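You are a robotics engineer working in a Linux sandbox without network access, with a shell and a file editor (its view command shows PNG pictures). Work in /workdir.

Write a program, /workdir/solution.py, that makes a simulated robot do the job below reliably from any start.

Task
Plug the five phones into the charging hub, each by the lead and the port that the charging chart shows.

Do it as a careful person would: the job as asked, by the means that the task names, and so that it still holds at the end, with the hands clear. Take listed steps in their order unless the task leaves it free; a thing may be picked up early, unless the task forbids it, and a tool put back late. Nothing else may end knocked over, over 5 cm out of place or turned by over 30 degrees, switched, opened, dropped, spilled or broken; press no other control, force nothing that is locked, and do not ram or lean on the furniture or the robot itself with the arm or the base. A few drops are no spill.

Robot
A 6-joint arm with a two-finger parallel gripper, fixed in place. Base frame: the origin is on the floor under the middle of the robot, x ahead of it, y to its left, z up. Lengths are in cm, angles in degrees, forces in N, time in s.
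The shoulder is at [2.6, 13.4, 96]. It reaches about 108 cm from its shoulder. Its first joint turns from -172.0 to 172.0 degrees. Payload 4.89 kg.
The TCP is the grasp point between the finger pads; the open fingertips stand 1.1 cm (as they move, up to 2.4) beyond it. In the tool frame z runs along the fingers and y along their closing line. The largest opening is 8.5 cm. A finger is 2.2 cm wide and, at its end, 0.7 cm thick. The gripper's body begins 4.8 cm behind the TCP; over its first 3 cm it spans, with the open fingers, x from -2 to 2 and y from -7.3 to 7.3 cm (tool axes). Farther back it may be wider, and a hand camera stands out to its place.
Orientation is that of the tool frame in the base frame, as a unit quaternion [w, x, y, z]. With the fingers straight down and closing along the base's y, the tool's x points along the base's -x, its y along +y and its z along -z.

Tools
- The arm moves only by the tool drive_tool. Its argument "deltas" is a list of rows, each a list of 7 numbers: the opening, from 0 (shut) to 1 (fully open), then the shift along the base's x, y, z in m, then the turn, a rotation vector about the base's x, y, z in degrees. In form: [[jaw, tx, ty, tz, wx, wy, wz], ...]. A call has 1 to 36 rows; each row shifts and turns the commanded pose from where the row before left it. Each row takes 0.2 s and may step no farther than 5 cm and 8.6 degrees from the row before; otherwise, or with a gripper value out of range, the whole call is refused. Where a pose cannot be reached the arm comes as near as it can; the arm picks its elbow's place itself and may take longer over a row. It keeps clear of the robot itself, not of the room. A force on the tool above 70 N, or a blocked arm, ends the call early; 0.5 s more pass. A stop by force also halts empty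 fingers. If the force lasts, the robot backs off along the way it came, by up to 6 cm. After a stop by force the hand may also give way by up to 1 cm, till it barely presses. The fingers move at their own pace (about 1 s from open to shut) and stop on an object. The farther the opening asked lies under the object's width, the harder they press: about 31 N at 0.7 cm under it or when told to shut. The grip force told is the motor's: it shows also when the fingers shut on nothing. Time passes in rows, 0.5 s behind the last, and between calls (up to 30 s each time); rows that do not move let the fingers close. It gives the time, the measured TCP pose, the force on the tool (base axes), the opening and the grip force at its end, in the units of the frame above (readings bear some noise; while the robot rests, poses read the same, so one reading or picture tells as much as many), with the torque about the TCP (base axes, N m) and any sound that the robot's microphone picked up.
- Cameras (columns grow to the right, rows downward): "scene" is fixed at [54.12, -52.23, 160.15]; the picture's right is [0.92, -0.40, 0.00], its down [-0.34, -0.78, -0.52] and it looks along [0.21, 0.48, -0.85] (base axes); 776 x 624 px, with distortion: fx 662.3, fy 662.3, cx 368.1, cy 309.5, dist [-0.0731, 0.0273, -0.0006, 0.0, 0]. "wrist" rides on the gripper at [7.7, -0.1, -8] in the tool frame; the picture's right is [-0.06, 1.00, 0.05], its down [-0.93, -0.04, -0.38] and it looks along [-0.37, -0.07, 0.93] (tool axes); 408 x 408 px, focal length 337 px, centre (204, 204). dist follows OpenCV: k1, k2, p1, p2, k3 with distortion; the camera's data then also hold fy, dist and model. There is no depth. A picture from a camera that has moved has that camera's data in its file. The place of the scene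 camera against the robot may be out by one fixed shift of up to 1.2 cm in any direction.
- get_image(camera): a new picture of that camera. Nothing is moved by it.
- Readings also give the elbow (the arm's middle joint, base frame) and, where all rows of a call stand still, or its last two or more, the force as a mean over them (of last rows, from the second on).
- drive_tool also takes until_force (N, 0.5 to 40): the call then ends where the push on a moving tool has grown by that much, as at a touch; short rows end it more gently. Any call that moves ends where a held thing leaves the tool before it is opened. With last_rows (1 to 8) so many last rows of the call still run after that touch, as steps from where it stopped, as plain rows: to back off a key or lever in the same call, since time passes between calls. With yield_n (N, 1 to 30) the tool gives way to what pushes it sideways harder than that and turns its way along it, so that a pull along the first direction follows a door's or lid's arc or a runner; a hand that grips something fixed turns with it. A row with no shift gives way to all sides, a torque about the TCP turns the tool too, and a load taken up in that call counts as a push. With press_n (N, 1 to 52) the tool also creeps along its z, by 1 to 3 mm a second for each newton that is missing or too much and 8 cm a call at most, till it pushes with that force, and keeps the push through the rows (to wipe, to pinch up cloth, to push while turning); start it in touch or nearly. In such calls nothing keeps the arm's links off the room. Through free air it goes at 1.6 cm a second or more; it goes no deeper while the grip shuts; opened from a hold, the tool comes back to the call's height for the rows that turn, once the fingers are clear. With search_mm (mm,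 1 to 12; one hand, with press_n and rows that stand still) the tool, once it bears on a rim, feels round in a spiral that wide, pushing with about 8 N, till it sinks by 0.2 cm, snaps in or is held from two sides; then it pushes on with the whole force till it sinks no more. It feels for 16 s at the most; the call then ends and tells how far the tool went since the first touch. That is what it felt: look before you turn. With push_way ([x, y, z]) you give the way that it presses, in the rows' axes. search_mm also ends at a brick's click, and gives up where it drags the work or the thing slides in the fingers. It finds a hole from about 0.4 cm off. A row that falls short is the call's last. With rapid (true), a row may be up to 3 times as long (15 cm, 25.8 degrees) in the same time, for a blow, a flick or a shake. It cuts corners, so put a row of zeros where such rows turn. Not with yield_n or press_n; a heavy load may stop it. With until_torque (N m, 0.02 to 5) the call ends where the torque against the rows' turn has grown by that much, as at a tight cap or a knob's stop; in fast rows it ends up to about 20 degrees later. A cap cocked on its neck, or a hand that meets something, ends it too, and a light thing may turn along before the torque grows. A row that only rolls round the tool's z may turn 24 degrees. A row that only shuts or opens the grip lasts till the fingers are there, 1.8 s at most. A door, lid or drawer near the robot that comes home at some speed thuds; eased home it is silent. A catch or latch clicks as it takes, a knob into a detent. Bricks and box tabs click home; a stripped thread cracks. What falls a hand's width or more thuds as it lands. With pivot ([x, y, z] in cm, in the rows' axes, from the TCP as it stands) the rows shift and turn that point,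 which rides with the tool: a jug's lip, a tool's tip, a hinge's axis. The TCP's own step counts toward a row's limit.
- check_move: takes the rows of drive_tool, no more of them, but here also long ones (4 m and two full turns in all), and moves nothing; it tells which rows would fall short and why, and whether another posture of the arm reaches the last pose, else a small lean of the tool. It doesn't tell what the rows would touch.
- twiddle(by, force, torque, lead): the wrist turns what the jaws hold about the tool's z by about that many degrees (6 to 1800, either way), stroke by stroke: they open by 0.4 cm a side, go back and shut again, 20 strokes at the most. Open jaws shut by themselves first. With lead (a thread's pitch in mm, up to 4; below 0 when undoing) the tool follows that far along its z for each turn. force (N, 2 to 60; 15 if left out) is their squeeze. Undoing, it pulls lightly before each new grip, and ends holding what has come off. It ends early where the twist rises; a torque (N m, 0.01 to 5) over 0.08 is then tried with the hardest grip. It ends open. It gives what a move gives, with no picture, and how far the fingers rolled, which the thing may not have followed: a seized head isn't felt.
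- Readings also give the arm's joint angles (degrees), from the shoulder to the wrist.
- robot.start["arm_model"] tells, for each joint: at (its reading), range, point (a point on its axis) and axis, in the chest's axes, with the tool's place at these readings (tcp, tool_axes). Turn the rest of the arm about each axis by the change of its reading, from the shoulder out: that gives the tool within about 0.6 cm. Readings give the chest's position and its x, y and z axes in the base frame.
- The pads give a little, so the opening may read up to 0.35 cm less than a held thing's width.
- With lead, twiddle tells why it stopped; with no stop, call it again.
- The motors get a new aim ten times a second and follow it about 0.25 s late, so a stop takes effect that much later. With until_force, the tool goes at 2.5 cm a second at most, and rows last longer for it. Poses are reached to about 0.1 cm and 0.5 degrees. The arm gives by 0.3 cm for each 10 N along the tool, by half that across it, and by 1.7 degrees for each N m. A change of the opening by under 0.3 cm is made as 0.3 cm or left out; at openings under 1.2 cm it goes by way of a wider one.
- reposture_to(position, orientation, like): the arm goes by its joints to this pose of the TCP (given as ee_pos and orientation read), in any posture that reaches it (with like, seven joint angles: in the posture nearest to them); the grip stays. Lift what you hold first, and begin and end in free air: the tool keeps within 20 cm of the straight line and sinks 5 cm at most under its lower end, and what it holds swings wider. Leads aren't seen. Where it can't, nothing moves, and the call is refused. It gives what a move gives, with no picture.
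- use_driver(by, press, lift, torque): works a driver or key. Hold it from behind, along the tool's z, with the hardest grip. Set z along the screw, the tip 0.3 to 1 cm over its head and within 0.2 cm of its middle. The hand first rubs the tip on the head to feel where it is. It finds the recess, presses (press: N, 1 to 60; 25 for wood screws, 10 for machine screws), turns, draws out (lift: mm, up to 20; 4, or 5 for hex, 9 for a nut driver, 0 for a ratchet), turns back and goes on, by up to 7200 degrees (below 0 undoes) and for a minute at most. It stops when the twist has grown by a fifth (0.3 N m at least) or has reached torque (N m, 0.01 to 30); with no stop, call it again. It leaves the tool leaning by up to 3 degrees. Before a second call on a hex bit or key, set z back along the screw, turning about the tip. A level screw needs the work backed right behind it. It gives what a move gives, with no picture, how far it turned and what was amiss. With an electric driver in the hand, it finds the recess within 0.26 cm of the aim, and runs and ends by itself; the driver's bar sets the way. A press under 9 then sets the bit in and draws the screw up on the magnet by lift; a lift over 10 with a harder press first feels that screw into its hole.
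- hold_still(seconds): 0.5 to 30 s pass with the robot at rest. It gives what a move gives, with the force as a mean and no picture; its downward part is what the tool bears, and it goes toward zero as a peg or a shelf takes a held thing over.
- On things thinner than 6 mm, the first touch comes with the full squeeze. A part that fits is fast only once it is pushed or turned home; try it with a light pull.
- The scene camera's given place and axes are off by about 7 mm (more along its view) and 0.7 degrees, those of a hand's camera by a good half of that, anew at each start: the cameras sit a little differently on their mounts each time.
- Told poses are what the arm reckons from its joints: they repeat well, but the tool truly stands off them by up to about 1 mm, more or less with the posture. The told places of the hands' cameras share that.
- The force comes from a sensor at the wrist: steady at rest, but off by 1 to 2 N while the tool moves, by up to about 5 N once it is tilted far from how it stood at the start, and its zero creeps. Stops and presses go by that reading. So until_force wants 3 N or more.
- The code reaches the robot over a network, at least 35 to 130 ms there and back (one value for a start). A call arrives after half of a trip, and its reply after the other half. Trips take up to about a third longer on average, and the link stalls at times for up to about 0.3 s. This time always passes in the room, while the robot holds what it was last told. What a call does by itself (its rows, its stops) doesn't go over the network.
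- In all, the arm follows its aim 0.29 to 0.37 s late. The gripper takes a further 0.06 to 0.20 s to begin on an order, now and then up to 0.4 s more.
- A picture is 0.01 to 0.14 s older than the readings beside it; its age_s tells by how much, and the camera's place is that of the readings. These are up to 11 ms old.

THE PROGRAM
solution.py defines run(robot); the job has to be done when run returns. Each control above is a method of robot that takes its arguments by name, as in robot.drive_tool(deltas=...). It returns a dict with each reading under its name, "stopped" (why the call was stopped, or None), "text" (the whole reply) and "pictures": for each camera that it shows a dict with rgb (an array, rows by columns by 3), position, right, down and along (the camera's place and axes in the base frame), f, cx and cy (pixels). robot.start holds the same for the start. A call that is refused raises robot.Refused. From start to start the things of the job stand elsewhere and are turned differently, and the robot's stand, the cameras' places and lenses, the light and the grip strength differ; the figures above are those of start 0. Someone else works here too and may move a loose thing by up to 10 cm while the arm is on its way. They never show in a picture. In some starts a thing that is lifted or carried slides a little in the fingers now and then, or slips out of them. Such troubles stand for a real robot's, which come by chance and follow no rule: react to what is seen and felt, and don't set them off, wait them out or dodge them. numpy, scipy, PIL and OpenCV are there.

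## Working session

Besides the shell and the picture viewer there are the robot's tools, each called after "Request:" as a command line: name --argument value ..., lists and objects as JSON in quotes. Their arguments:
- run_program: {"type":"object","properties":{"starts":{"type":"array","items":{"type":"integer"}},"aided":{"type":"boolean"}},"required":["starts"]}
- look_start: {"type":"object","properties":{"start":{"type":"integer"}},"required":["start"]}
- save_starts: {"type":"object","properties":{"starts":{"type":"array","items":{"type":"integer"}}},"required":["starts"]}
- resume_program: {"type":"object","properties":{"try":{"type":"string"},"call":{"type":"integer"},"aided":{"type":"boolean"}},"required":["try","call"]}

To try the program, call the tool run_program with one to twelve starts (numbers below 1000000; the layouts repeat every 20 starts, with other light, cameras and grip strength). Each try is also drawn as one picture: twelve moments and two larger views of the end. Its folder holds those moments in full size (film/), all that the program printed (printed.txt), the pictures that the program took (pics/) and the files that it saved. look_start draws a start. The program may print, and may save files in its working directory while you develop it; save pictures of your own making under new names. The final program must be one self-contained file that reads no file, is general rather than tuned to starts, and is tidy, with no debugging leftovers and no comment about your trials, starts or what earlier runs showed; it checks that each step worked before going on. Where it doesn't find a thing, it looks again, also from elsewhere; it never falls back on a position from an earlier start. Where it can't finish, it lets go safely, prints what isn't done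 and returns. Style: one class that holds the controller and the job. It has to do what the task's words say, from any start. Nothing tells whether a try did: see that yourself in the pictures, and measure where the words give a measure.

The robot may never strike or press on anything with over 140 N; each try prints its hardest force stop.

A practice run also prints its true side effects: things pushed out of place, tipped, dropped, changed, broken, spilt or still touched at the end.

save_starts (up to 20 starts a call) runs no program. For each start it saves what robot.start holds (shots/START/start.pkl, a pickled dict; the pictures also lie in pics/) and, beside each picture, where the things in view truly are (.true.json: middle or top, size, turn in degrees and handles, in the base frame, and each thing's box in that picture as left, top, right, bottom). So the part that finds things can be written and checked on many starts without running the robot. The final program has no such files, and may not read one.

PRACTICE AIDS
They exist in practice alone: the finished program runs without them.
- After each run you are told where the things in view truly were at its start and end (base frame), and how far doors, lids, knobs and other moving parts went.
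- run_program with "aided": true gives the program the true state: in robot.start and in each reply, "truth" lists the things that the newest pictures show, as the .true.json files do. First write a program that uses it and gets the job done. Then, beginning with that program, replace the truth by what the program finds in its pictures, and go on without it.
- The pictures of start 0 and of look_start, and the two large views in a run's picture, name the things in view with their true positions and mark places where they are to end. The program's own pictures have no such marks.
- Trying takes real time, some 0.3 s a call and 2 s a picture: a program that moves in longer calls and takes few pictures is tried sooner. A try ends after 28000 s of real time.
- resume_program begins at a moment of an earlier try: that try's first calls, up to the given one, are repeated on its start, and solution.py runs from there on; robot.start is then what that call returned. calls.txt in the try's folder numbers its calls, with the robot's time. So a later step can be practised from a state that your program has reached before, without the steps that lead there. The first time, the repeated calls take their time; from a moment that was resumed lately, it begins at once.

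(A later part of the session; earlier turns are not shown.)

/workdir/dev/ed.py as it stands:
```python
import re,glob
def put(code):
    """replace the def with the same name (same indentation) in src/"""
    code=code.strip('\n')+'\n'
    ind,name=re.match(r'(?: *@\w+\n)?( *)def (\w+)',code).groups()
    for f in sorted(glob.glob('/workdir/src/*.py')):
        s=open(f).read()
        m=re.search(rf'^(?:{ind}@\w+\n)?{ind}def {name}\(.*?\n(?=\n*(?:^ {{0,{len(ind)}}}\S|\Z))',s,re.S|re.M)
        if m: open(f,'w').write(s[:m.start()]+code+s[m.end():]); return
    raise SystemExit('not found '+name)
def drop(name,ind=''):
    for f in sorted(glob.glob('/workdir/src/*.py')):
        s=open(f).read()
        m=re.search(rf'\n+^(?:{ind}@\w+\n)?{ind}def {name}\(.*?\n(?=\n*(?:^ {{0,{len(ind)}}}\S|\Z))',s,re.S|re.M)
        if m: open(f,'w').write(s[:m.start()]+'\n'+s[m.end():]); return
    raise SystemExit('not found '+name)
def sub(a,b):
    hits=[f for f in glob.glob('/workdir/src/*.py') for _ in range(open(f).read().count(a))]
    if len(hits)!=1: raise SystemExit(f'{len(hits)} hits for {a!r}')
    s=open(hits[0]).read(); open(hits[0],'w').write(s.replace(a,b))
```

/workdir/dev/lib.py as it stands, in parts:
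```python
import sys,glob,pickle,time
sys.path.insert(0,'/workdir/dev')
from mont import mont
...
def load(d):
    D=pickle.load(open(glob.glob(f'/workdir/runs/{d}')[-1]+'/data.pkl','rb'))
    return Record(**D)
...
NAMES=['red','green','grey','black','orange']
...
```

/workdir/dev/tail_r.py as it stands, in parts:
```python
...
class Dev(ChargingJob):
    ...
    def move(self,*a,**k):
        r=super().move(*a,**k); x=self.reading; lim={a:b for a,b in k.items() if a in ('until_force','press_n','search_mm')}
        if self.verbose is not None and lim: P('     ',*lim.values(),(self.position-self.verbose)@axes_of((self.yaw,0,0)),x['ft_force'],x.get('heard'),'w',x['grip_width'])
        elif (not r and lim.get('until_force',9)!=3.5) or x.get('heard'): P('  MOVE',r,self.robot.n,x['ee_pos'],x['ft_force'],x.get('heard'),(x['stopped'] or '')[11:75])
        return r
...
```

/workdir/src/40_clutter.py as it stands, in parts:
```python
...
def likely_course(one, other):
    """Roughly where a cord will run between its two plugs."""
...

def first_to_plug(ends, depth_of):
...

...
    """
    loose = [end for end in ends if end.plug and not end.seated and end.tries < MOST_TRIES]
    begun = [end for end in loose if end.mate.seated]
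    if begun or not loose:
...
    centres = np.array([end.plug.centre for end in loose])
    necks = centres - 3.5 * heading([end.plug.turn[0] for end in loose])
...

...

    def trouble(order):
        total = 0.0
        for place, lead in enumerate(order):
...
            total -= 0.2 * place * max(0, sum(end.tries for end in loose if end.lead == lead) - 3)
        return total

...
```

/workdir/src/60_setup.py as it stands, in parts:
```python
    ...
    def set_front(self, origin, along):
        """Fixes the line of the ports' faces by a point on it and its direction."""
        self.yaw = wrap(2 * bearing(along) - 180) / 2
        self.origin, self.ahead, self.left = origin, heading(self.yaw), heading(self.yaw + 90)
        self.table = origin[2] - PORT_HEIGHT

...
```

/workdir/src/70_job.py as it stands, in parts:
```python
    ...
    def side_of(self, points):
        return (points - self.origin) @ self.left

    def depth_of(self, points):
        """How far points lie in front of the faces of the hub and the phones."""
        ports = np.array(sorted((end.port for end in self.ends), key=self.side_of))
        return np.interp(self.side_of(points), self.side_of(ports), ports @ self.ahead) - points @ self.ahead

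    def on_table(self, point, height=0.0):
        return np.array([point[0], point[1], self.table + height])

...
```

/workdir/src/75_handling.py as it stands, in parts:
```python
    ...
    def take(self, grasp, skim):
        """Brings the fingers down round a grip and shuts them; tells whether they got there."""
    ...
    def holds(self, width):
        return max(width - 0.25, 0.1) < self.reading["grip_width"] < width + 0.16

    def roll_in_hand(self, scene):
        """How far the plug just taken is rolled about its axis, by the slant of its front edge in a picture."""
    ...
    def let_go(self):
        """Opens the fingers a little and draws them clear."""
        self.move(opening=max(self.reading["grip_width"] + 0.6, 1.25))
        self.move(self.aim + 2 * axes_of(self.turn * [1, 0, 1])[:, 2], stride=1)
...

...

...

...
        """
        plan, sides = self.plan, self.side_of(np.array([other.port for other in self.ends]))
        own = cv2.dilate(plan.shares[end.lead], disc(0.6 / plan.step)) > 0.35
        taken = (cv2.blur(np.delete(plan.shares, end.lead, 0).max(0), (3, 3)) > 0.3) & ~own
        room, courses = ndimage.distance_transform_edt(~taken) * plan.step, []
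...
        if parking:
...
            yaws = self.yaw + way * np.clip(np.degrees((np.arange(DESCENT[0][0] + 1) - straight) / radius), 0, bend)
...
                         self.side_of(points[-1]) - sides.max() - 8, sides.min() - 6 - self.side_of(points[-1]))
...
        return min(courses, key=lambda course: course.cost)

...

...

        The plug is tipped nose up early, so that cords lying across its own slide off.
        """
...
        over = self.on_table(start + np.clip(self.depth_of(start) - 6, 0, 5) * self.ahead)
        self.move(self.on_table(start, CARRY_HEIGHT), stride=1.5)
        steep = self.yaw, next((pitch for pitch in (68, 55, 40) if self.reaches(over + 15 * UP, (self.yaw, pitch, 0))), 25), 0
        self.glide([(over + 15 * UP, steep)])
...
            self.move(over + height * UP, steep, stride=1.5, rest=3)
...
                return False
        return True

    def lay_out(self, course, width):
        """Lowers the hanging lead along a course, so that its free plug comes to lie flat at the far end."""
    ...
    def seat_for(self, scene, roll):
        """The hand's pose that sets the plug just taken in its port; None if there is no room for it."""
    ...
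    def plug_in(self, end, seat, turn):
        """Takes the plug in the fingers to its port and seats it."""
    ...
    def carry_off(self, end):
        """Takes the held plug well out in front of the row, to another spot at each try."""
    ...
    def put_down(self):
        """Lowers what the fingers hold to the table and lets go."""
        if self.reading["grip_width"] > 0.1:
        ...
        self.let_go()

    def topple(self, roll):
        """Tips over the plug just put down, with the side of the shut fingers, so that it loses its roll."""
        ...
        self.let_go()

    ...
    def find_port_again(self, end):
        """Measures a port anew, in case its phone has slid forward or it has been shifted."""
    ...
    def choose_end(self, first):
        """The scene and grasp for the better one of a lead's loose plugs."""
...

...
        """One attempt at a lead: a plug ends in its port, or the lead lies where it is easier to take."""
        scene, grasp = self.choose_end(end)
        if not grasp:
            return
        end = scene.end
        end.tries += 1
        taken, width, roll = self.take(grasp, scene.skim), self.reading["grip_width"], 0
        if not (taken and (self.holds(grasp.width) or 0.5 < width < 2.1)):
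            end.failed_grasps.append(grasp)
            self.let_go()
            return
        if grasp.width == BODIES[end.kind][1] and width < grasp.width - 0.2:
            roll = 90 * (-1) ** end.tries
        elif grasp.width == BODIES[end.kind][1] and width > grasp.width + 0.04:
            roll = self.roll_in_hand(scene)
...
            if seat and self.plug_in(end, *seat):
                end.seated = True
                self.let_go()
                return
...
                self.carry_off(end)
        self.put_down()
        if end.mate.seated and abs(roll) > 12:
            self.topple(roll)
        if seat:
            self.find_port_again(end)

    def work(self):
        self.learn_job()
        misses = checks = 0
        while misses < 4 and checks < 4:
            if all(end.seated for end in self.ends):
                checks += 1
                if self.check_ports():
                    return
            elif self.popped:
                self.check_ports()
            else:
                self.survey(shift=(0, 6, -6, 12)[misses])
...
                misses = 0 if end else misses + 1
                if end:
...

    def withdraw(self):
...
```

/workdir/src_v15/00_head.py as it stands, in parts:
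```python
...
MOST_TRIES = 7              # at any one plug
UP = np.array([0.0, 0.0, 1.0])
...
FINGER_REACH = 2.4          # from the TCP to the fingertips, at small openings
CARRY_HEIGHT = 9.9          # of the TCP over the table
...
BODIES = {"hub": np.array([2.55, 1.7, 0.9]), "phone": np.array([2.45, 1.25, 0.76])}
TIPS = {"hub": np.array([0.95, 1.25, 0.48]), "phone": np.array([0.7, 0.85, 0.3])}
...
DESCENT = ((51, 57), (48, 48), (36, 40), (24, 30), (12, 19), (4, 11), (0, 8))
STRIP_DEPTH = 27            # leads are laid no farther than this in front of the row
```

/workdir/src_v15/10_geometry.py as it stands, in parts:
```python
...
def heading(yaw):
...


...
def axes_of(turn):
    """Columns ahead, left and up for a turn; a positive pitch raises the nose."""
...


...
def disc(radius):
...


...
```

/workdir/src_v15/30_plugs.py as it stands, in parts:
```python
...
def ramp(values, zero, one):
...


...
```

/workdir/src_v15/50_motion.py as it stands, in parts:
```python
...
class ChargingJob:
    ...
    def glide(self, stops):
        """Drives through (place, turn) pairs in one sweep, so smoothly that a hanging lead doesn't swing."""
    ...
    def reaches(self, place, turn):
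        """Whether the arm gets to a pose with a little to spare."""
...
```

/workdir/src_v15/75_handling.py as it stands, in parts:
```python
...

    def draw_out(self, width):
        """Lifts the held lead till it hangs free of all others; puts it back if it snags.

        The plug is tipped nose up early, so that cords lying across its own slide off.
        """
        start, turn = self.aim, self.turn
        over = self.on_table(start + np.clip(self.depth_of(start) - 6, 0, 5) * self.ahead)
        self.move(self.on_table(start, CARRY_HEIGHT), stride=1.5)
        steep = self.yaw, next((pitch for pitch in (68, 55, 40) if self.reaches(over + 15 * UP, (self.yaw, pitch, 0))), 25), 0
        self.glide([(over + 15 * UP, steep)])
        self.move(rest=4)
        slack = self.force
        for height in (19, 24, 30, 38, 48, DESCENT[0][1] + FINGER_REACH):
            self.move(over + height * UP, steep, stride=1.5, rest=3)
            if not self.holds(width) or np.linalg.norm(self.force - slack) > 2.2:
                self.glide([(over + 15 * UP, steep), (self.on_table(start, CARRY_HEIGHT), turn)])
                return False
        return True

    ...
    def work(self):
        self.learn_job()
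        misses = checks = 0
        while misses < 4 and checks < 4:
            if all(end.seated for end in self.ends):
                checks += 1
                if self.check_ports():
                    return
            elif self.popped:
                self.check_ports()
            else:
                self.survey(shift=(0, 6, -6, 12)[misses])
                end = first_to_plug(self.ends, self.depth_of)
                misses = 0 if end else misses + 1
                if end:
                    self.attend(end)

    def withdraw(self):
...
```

```bash
cd /workdir && grep -c "def phone_row" src/20_station.py && cat > /tmp/e.py <<'EOF'
import sys; sys.path.insert(0,'/workdir/dev')
from ed import *
put('''
def first_to_plug(ends, depth_of):
    """An end of the lead to attend to next, and whether that lead is only to be moved out of the way.

    The leads are plugged in the order in which cords once laid cover the loose plugs least.
    """
    loose = [end for end in ends if end.plug and not end.seated and end.tries < MOST_TRIES]
    begun = [end for end in loose if end.mate.seated]
    if begun or not loose:
        return min(begun, key=lambda end: end.tries, default=None), False
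    centres = np.array([end.plug.centre for end in loose])
    necks = centres - 3.5 * heading([end.plug.turn[0] for end in loose])
    leads, laid = np.array([end.lead for end in loose]), sorted({end.lead for end in ends if end.seated})
    courses = np.array([likely_course(end.home, end.mate.home) for end in ends if end.kind == "hub"])
    gaps = np.linalg.norm((courses[:, :, None, None] - [centres, necks])[..., :2], axis=4).min((1, 2))
    covers = ramp(gaps, 7, 2) * (1 + 3 * ramp(depth_of(centres), 9, 3))

    def buried(lead, cords):
        return (gaps[cords][:, leads == lead] < 3.5).any(0).all()

    def trouble(order):
        total = 0.0
        for place, lead in enumerate(order):
            cords = laid + list(order[:place])
            cover = covers[cords][:, leads == lead].sum(0)
            total += min(cover.min() + 0.4 * cover.mean(), 2) + (3 + 0.3 * place) * buried(lead, cords)
            total -= 0.2 * place * max(0, sum(end.tries for end in loose if end.lead == lead) - 3)
        return total

    first, *later = min(itertools.permutations(set(leads)), key=trouble)
    for end in loose:
        if (end.lead in later and end.tries + end.mate.tries < 3 and buried(end.lead, laid + [first])
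                and gaps[first, leads == end.lead].min() < 3.5):
            return end, True
    return next(end for end in loose if end.lead == first), False
''')
sub('''                end = first_to_plug(self.ends, self.depth_of)
''','''                end, in_the_way = first_to_plug(self.ends, self.depth_of)
''')
sub('''                    self.attend(end)
''','''                    self.attend(end, in_the_way)
''')
put('''
    def resting_course(self, end, parking=False):
        """The curve along which a lead can lie with its other plug on the clearest table.

        It starts at the end's port; for `parking`, beside the row and clear of where cords are laid.
        Gives points a centimetre apart, the yaws that lead along them to the start, and a cost.
        """
        plan, sides = self.plan, self.side_of(np.array([other.port for other in self.ends]))
        own = cv2.dilate(plan.shares[end.lead], disc(0.6 / plan.step)) > 0.35
        taken = (cv2.blur(np.delete(plan.shares, end.lead, 0).max(0), (3, 3)) > 0.3) & ~own
        room, courses = ndimage.distance_transform_edt(~taken) * plan.step, []
        starts, way, least_depth = [end.port], np.sign(self.side_of(end.port) - self.side_of(end.mate.port)), 13
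        if parking:
            starts = [self.origin + (sides.max() + side) * self.left - depth * self.ahead for side in (6, 9) for depth in (1, 5, 9)]
            way, least_depth = 1, STRIP_DEPTH - 2
        for start, straight, radius, bend in itertools.product(starts, range(3, 20, 2), range(8, 24, 2), range(60, 121, 10)):
            yaws = self.yaw + way * np.clip(np.degrees((np.arange(DESCENT[0][0] + 1) - straight) / radius), 0, bend)
            points = self.on_table(start) - np.cumsum(heading(yaws), axis=0)
            gaps = ndimage.map_coordinates(room, (points - plan.points[0, 0]).T[1::-1] / plan.step, order=0, mode="nearest")
            beyond = max(0, self.depth_of(points).max() - STRIP_DEPTH, least_depth - self.depth_of(points[-1]),
                         self.side_of(points[-1]) - sides.max() - 8, sides.min() - 6 - self.side_of(points[-1]))
            crowding = 3 * ramp(gaps[-9:], 5, 0).mean() + 2 * ramp(gaps[-22:], 2.5, 0).mean()
            crowding += 3 * parking * ramp(gaps[4:10], 4, 0).mean()
            courses.append(Record(points=points, yaws=yaws, cost=crowding + 2 * beyond + 3 / radius))
        return min(courses, key=lambda course: course.cost)
''')
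sub('''    def draw_out(self, width):''','''    def back_out(self, scene, grasp):
        """Slides the plug just taken backwards, if a cord hangs across its nose and would be lifted with it."""
        (length, width, _), axes = BODIES[scene.end.kind], axes_of((scene.plug.turn[0], 0, 0))
        along, aside, _ = ((scene.hanging - grasp.tips) @ axes).T
        nose = (scene.plug.centre - grasp.tips) @ axes[:, 0] + length / 2 + TIPS[scene.end.kind][0]
        near = (along > -0.5) & (along < nose + 0.5) & (np.abs(aside) < width / 2 + 1)
        swept_back = grasp.entry is not None and (grasp.entry - grasp.tips) @ axes[:, 0] > 0.5
        if near.any() and aside[near].min() < width / 2 and aside[near].max() > -width / 2 and not swept_back:
            self.move(self.aim - min(nose + 1 - along[near].min(), 3.5) * axes[:, 0], stride=0.4, until_force=5)

    def draw_out(self, width):''')
put('''
    def draw_out(self, width, most_pull):
        """Lifts the held lead till it hangs free of all others; brings it down again if it snags.

        The plug is tipped nose up early, so that cords lying across its own slide off.
        """
        start, turn, forces = self.aim, self.turn, []
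        over = self.on_table(start + np.clip(self.depth_of(start) - 6, 0, 5) * self.ahead)
        self.move(self.on_table(start, CARRY_HEIGHT), stride=1.5)
        steep = self.yaw, next((pitch for pitch in (68, 55, 40) if self.reaches(over + 15 * UP, (self.yaw, pitch, 0))), 25), 0
        self.glide([(over + 15 * UP, steep)])
        for height in (15, 16.5, 18, 20, 22, 24, 26, 28, 31, 35, 41, 49, DESCENT[0][1] + FINGER_REACH):
            self.move(over + height * UP, steep, stride=1.5, rest=3)
            forces.append(self.force)
            if not self.holds(width) or np.linalg.norm(self.force - np.median(forces, axis=0)) > most_pull:
                self.move(over + 15 * UP, steep, stride=1.5)
                self.move(self.on_table(start, 15), turn)
                return False
        return True
''')
put('''
    def attend(self, end, in_the_way):
        """One attempt at a lead: a plug ends in its port, or the lead lies where it is easier to take."""
        scene, grasp = self.choose_end(end)
        if not grasp:
            return
        end = scene.end
        end.tries += 1
        taken, width, roll = self.take(grasp, scene.skim), self.reading["grip_width"], 0
        if not (taken and (self.holds(grasp.width) or 0.5 < width < 2.1)):
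            end.failed_grasps.append(grasp)
            self.let_go()
            return
        if grasp.width == BODIES[end.kind][1] and width < grasp.width - 0.2:
            roll = 90 * (-1) ** end.tries
        elif grasp.width == BODIES[end.kind][1] and width > grasp.width + 0.04:
            roll = self.roll_in_hand(scene)
        seat = grasp.firm and not in_the_way and abs(roll) < 42 and self.seat_for(scene, roll * (abs(roll) > 4))
        self.back_out(scene, grasp)
        if end.mate.seated or (self.draw_out(width, most_pull=0.9 + 0.3 * end.tries)
                               and self.lay_out(self.resting_course(end, in_the_way), width)):
            if seat and self.plug_in(end, *seat):
                end.seated = True
                self.let_go()
                return
            if not in_the_way:
                self.carry_off(end)
        self.put_down()
        if end.mate.seated and abs(roll) > 12:
            self.topple(roll)
        if seat:
            self.find_port_again(end)
''')
EOF
python3 /tmp/e.py; sed -n '/^def job/,/^def [a-z]*(/p' dev/lib.py | head -12; cat dev/t4.py
cat > dev/t8.py <<'EOF'
from lib import *
seen=set()
for r in sorted(glob.glob('/workdir/runs/015_*')+glob.glob('/workdir/runs/023_*')+glob.glob('/workdir/runs/013_*')):
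    n=int(r.split('start')[-1])%20
    if n in seen: continue
    D=load(r.split('/')[-1])
    if not D.events: continue
    seen.add(n); j=ChargingJob.__new__(ChargingJob); j.ends=D.ends; j.set_front(D.origin,heading(D.yaw+90))
    for e,p in zip(j.ends,D.events[0].plugs): e.plug=p; e.seated=False; e.tries=0
    out=[]
    while True:
        e,park=first_to_plug(j.ends,j.depth_of)
        if not e: break
        out.append(('PARK-' if park else '')+NAMES[e.lead])
        for x in (e,e.mate):
            if park: x.plug=Record(centre=j.origin-40*j.ahead,turn=[0,0,0]); x.tries=1
            else: x.seated=True
    print(n,*out)
EOF
python3 dev/t8.py
```

```text
1
def job(D,step):
    j=Off.__new__(Off); j.set_front(D.origin,heading(D.yaw+90)); j.leads=D.leads; j.aim=D.origin
    ev=next(e for e in D.events if e.step==step); j.table=ev.table; j.reaches=lambda *a:True
    j.ends=[Record(**{**vars(e),'seated':s,'plug':p,'tried':[]}) for e,s,p in zip(D.ends,ev.seated,ev.plugs)]
    return j,ev,next(e for e in j.ends if pname(e.lead,e.kind)==ev.name)
def label(im,t): im=im.copy(); cv2.putText(im,t,(3,13),0,.45,(0,0,0),3); cv2.putText(im,t,(3,13),0,.45,(255,255,255),1); return im
from lib import *
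D=load('013_start8'); j,ev,end=job(D,1); j.q=V(D,'survey1')
for a,b in zip(j.ends[::2],j.ends[1::2]): a.mate,b.mate=b,a; a.tries=b.tries=0
j.survey()
t=time.time()
im=np.clip(np.tensordot(j.plan.shares,PAL,(0,0)),0,255).astype(np.uint8)
for e in j.ends:
    c=j.resting_course(e); print(pname(e.lead,e.kind),round(c.cost,2),c.yaws[-1].round(),j.side_of(c.points[-1]).round(),j.depth_of(c.points[-1]).round())
    for p in c.points: cv2.circle(im,tuple(((p-j.plan.points[0,0])[:2]/j.plan.step).astype(int).tolist()),1,PAL[e.lead].tolist(),-1)
print(time.time()-t); e=first_to_plug(j.ends,j.depth_of); print(e.lead)
cv2.imwrite('my/m.png',im.transpose(1,0,2)[::-1,::-1])
class R:
    Refused=Exception
    def drive_tool(s,deltas,**k):
        d=np.array(deltas); print(len(d),np.linalg.norm(d[:,1:4],axis=1).max()*100,np.linalg.norm(d[:,4:],axis=1).max()); raise KeyError
j.robot=R(); j.opening=0; j.turn=np.array([0,40,0.]); j.aim=np.array([60,20,130.])
for st in ([((50,-30,128),(120,-15,-26))],[((60,20,130),(0,40,0))]):
    try: j.glide(st)
    except KeyError: pass
10 black red grey orange green
11 red green black grey orange
16 red black orange green grey
2 PARK-black red grey orange green black
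3 red grey PARK-black orange green black
5 green red orange black grey
7 PARK-black red grey orange green black
8 PARK-red black orange green red grey
12 red PARK-black grey orange green black
13 black red grey orange green
18 PARK-orange green red black grey orange
19 green black red grey orange
0 red black grey orange green
1 green red black grey orange
4 red PARK-black grey orange green black
6 green red black grey orange
9 red orange green black grey
14 PARK-orange green black red grey orange
17 green PARK-orange black red grey orange
```

```bash
cd /workdir && cat dev/tail.py && cat build.sh && wc -l src/*.py
```

```text
import pickle, time, traceback
np.set_printoptions(precision=2, suppress=True, linewidth=200)
NAMES=['red','green','grey','black','orange']
def pname(e): return ('wide ' if e.kind=='hub' else 'small ')+NAMES[e.lead]+' plug'
def pack(v): return Record(**{**{k:x for k,x in vars(v).items() if k in ('focal','centre','axes','position')}, 'clear':np.packbits(v.clear) if v.clear is not None else None, 'png': cv2.imencode('.png',v.rgb.astype(np.uint8))[1]})
LOG=open('log.txt','w')
def P(*a): print(*a,file=LOG,flush=True)
LIMIT=1600; SNAP=False; SCAN=0
class Spy:
    def __init__(s,r): s.r=r; s.start=r.start; s.Refused=r.Refused; s.truth={}; s.n=0; s.moves=[]
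    def get_image(s,**k):
        s.n+=1; x=s.r.get_image(**k); s.seen={t['name']:t for t in x.get('truth',[])}; s.truth.update(s.seen); return x
    def check_move(s,**k): s.n+=1; return s.r.check_move(**k)
    def drive_tool(s,**k):
        s.n+=1; x=s.r.drive_tool(**k); s.moves.append((s.n,{a:b for a,b in k.items() if a!='deltas'},np.sum(k['deltas'],0)[1:4]*100,{a:x.get(a) for a in ('time','ee_pos','ft_force','wrist_torque','grip_width','grip_force','heard','stopped')})); return x
class Dev(ChargingJob):
    log=[]; tag='station'; step=0; events=[]; cur=None; verbose=None; before={}; expect=None; scans=0
    def look(self):
        v=super().look(); p=pack(v); p.truth=self.robot.seen; p.tcp=self.position; p.hand=self.hand; p.width=self.reading['grip_width']; self.log.append((self.tag,p)); return v
    def learn_job(self):
        super().learn_job(); P('t',self.reading['time'],'origin',self.origin,'yaw %.2f'%self.yaw,'sides',[round(self.side_of(e.port)) for e in self.ends])
    def survey(self,*a,**k):
        self.step+=1; self.tag=f'survey{self.step}'; r=super().survey(*a,**k)
        for e in self.ends:
            t=self.robot.truth.get(pname(e))
            if not e.seated and (e.plug is None or t and np.linalg.norm(e.plug.centre-t['centre'])>.8): P('  SURVEY?',self.step,pname(e),e.plug and (e.plug.centre,round(e.plug.score,2)),t and (t['centre'],t['tilt'],t['foot_top_z']))
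        for k,t in self.before.items():
            u=self.robot.truth[k]; d=np.linalg.norm(np.subtract(u['centre'],t['centre']))
            if d>(0.25 if t['centre'][2]>self.table+3 else 3): P('  !!DISTURBED' if t['centre'][2]>self.table+3 else '  moved',k,round(d,1),u['tilt'])
        self.before={}
        if self.expect:
            e,c=self.expect; t=self.robot.truth.get(pname(e)); self.expect=None
            if t: P('  laid cost %.1f bend %d'%(c.cost,c.yaws[-1]-self.yaw),'side %.0f depth %.0f'%(self.side_of(c.points[-1]),self.depth_of(c.points[-1])),'off',((t['centre']-c.points[-1])@axes_of((c.yaws[-1],0,0))).round(1),'yaw',round(wrap(t['yaw']-90-c.yaws[-1])),t['tilt'],'h %.1f'%np.ptp(t['foot_top_z']))
        return r
    def attend(self,end):
        if self.reading['time']>LIMIT: raise RuntimeError('dev time limit')
        self.sub=0; P(f'#{self.step} t={self.reading["time"]:.0f} call={self.robot.n}',NAMES[end.lead]); n=sum(e.seated for e in self.ends)
        self.before={k:t for k,t in self.robot.truth.items() if 'plug' in k and NAMES[end.lead] not in k}; self.expect=None
        super().attend(end)
        if sum(e.seated for e in self.ends)==n: P('  NOT SEATED')
    def inspect(self,end):
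        self.sub+=1; st=self.step*10+self.sub; self.tag=f'close{st}'; self.ev=Record(step=st,name=pname(end),seated=[e.seated for e in self.ends],plugs=[e.plug for e in self.ends],table=self.table,scene=None,grasp=None); self.events.append(self.ev)
        r=super().inspect(end); P(' ',st,pname(end),'side %.1f depth %.1f yaw %.0f'%(self.side_of(end.plug.centre),self.depth_of(end.plug.centre),end.plug.turn[0]),'' if r else '!!UNSEEN','!!TWIN' if r and r.end is not end else '')
        if r: r.st=st
        return r
    def choose_grasp(self,scene):
        g=super().choose_grasp(scene); p=scene.plug; t=self.robot.truth.get(pname(scene.end)); self.ev.scene=Record(**{k:v for k,v in vars(scene).items() if k!='end'}); self.ev.grasp=g
        P('  fit z %.2f'%(p.centre[2]-self.table),p.turn.round(),'sup %.2f sw %.2f'%(p.support,p.swell),t and (p.centre-t['centre'],round(wrap(p.turn[0]-t['yaw']-90)),t['tilt']),'|',g and 'shift %.2f skew %d pitch %d open %.2f cost %.1f %s'%((g.tips-p.centre)@heading(p.turn[0]),wrap(g.turn[0]-p.turn[0]),g.turn[1],g.opening,g.cost,' '.join(k for k,x in (('SHALLOW',g.shallow),('LOOSE',not g.firm),('SWEEP',g.entry is not None)) if x)))
        return g
    def choose_end(self,end):
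        s,g=super().choose_end(end)
        if s: self.cur=s.end; self.tag=f'hand{s.st}'
        return s,g
    def take(self,g,*a):
        t=self.table; r=super().take(g,*a); self.look(); P('  take',pname(self.cur),r,'w',self.reading['grip_width'],'F',self.reading['grip_force'],'tips %.2f dtable %.2f'%(self.position[2]-2.4-self.table,self.table-t)); return r
    def seat_for(self,scene,roll):
        r=super().seat_for(scene,roll)
        if roll or abs(scene.tilt)>2 or scene.raised>.1 or not r: P('  !!SEAT roll',roll,'tilt %.0f raised %.2f'%(scene.tilt,scene.raised),r and r[1])
        return r
    def topple(self,roll): P('  !!TOPPLE',roll); super().topple(roll)
    def snap(self,name):
        x=self.robot.get_image(camera='scene'); cv2.imwrite(f'sc{self.step}{name}.jpg',np.asarray(x['pictures']['scene']['rgb'])[...,::-1]); t=self.robot.seen.get(pname(self.cur.mate)); return t and ((t['centre']-self.position).round(1),t['tilt'])
    def draw_out(self,w):
        n=len(self.robot.moves); r=super().draw_out(w); f=np.array([m[3]['ft_force'] for m in self.robot.moves[n+2:]]); P('  draw' if r else '  !!draw',round(self.turn[1]),np.linalg.norm(f-f[0],axis=1)[1:].round(1),SNAP and self.snap('a')); return r
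    def lay_out(self,c,w):
        r=super().lay_out(c,w); self.expect=(self.cur.mate,c); SNAP and self.snap('b'); return r
    def intruth(self,tag):
        self.look(); t=self.robot.seen.get(pname(self.cur))
        if t: P('  !! ' if abs(t['tilt']-90)>6 else '   ',tag,t['yaw'],(t['centre']-self.position)@self.hand,t['tilt'],'to home',(t['centre']-self.cur.home.centre)@axes_of((self.yaw,0,0)))
    def push_home(self,end,seat,*a,**k):
        self.intruth('held'); self.scans+=1
        if self.scans<=SCAN:
            turn=a[0]; mouth=seat-TIPS[end.kind][0]*self.ahead; self.move(mouth-0.7*self.ahead,turn,until_force=8); self.snapped=False
            for name,ax in (('z',UP),('y',self.left)):
                out=[]
                for d in (-.25,-.2,-.15,-.1,-.05,0,.05,.1,.15,.2,.25):
                    self.move_exactly(mouth+d*ax-.3*self.ahead,turn); self.move(seat+d*ax,stride=.05,until_force=3.5); out.append('%.2f'%((self.position-mouth)@self.ahead))
                    if self.snapped: P('  scan snapped',name,*out); return True
                    self.move(mouth+d*ax-.3*self.ahead,turn,stride=.5)
                P('  scan',name,*out)
        self.verbose=seat; r=super().push_home(end,seat,*a,**k); self.verbose=None; self.intruth('after'); return r
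    def move(self,*a,**k):
        r=super().move(*a,**k); x=self.reading; lim={a:b for a,b in k.items() if a in ('until_force','press_n','search_mm')}
        if self.verbose is not None and lim: P('     ',*lim.values(),(self.position-self.verbose)@axes_of((self.yaw,0,0)),x['ft_force'],x.get('heard'),'w',x['grip_width'])
        elif (not r and lim.get('until_force',9)!=3.5) or x.get('heard'): P('  MOVE',r,self.robot.n,x['ee_pos'],x['ft_force'],x.get('heard'),(x['stopped'] or '')[11:75])
        return r
    def check_ports(self):
        self.tag=f'check{self.step}'; self.outs=[]; r=super().check_ports(); P('  CHECK' if r else '  !!CHECK',*self.outs); return r
    def standing_out(self,end,views):
        r=super().standing_out(end,views); t=self.robot.truth.get(pname(end)); self.outs.append('%s%d %s/%s'%(end.kind[0],end.lead,'None' if r is None else '%.2f'%r,t and '%.2f'%((end.home.centre-t['centre'])@self.ahead))); return r
    def find_port_again(self,end):
        t=self.tag; self.tag='port'; p=end.port; super().find_port_again(end); self.tag=t; P('  port moved',end.port-p)
def run(robot):
    j=Dev(Spy(robot))
    try: j.work(); j.withdraw()
    except Exception: P(traceback.format_exc()); print('EXC')
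    print('seated',sum(e.seated for e in j.ends),'steps',len(j.events))
    pickle.dump(dict(log=j.log,events=j.events,origin=j.origin,yaw=j.yaw,ends=j.ends,leads=j.leads,table=j.table,eye=pack(j.eye),moves=j.robot.moves),open('data.pkl','wb'))
#!/bin/bash
# usage: build.sh [dev tail file]
cd /workdir; cat src/*.py $1 > solution.py; python3 -m py_compile solution.py; wc -l solution.py
   46 src/00_head.py
   97 src/10_geometry.py
  193 src/20_station.py
  203 src/30_plugs.py
  110 src/40_clutter.py
  174 src/50_motion.py
   87 src/60_setup.py
  106 src/70_job.py
  388 src/75_handling.py
   10 src/90_run.py
 1414 total
```

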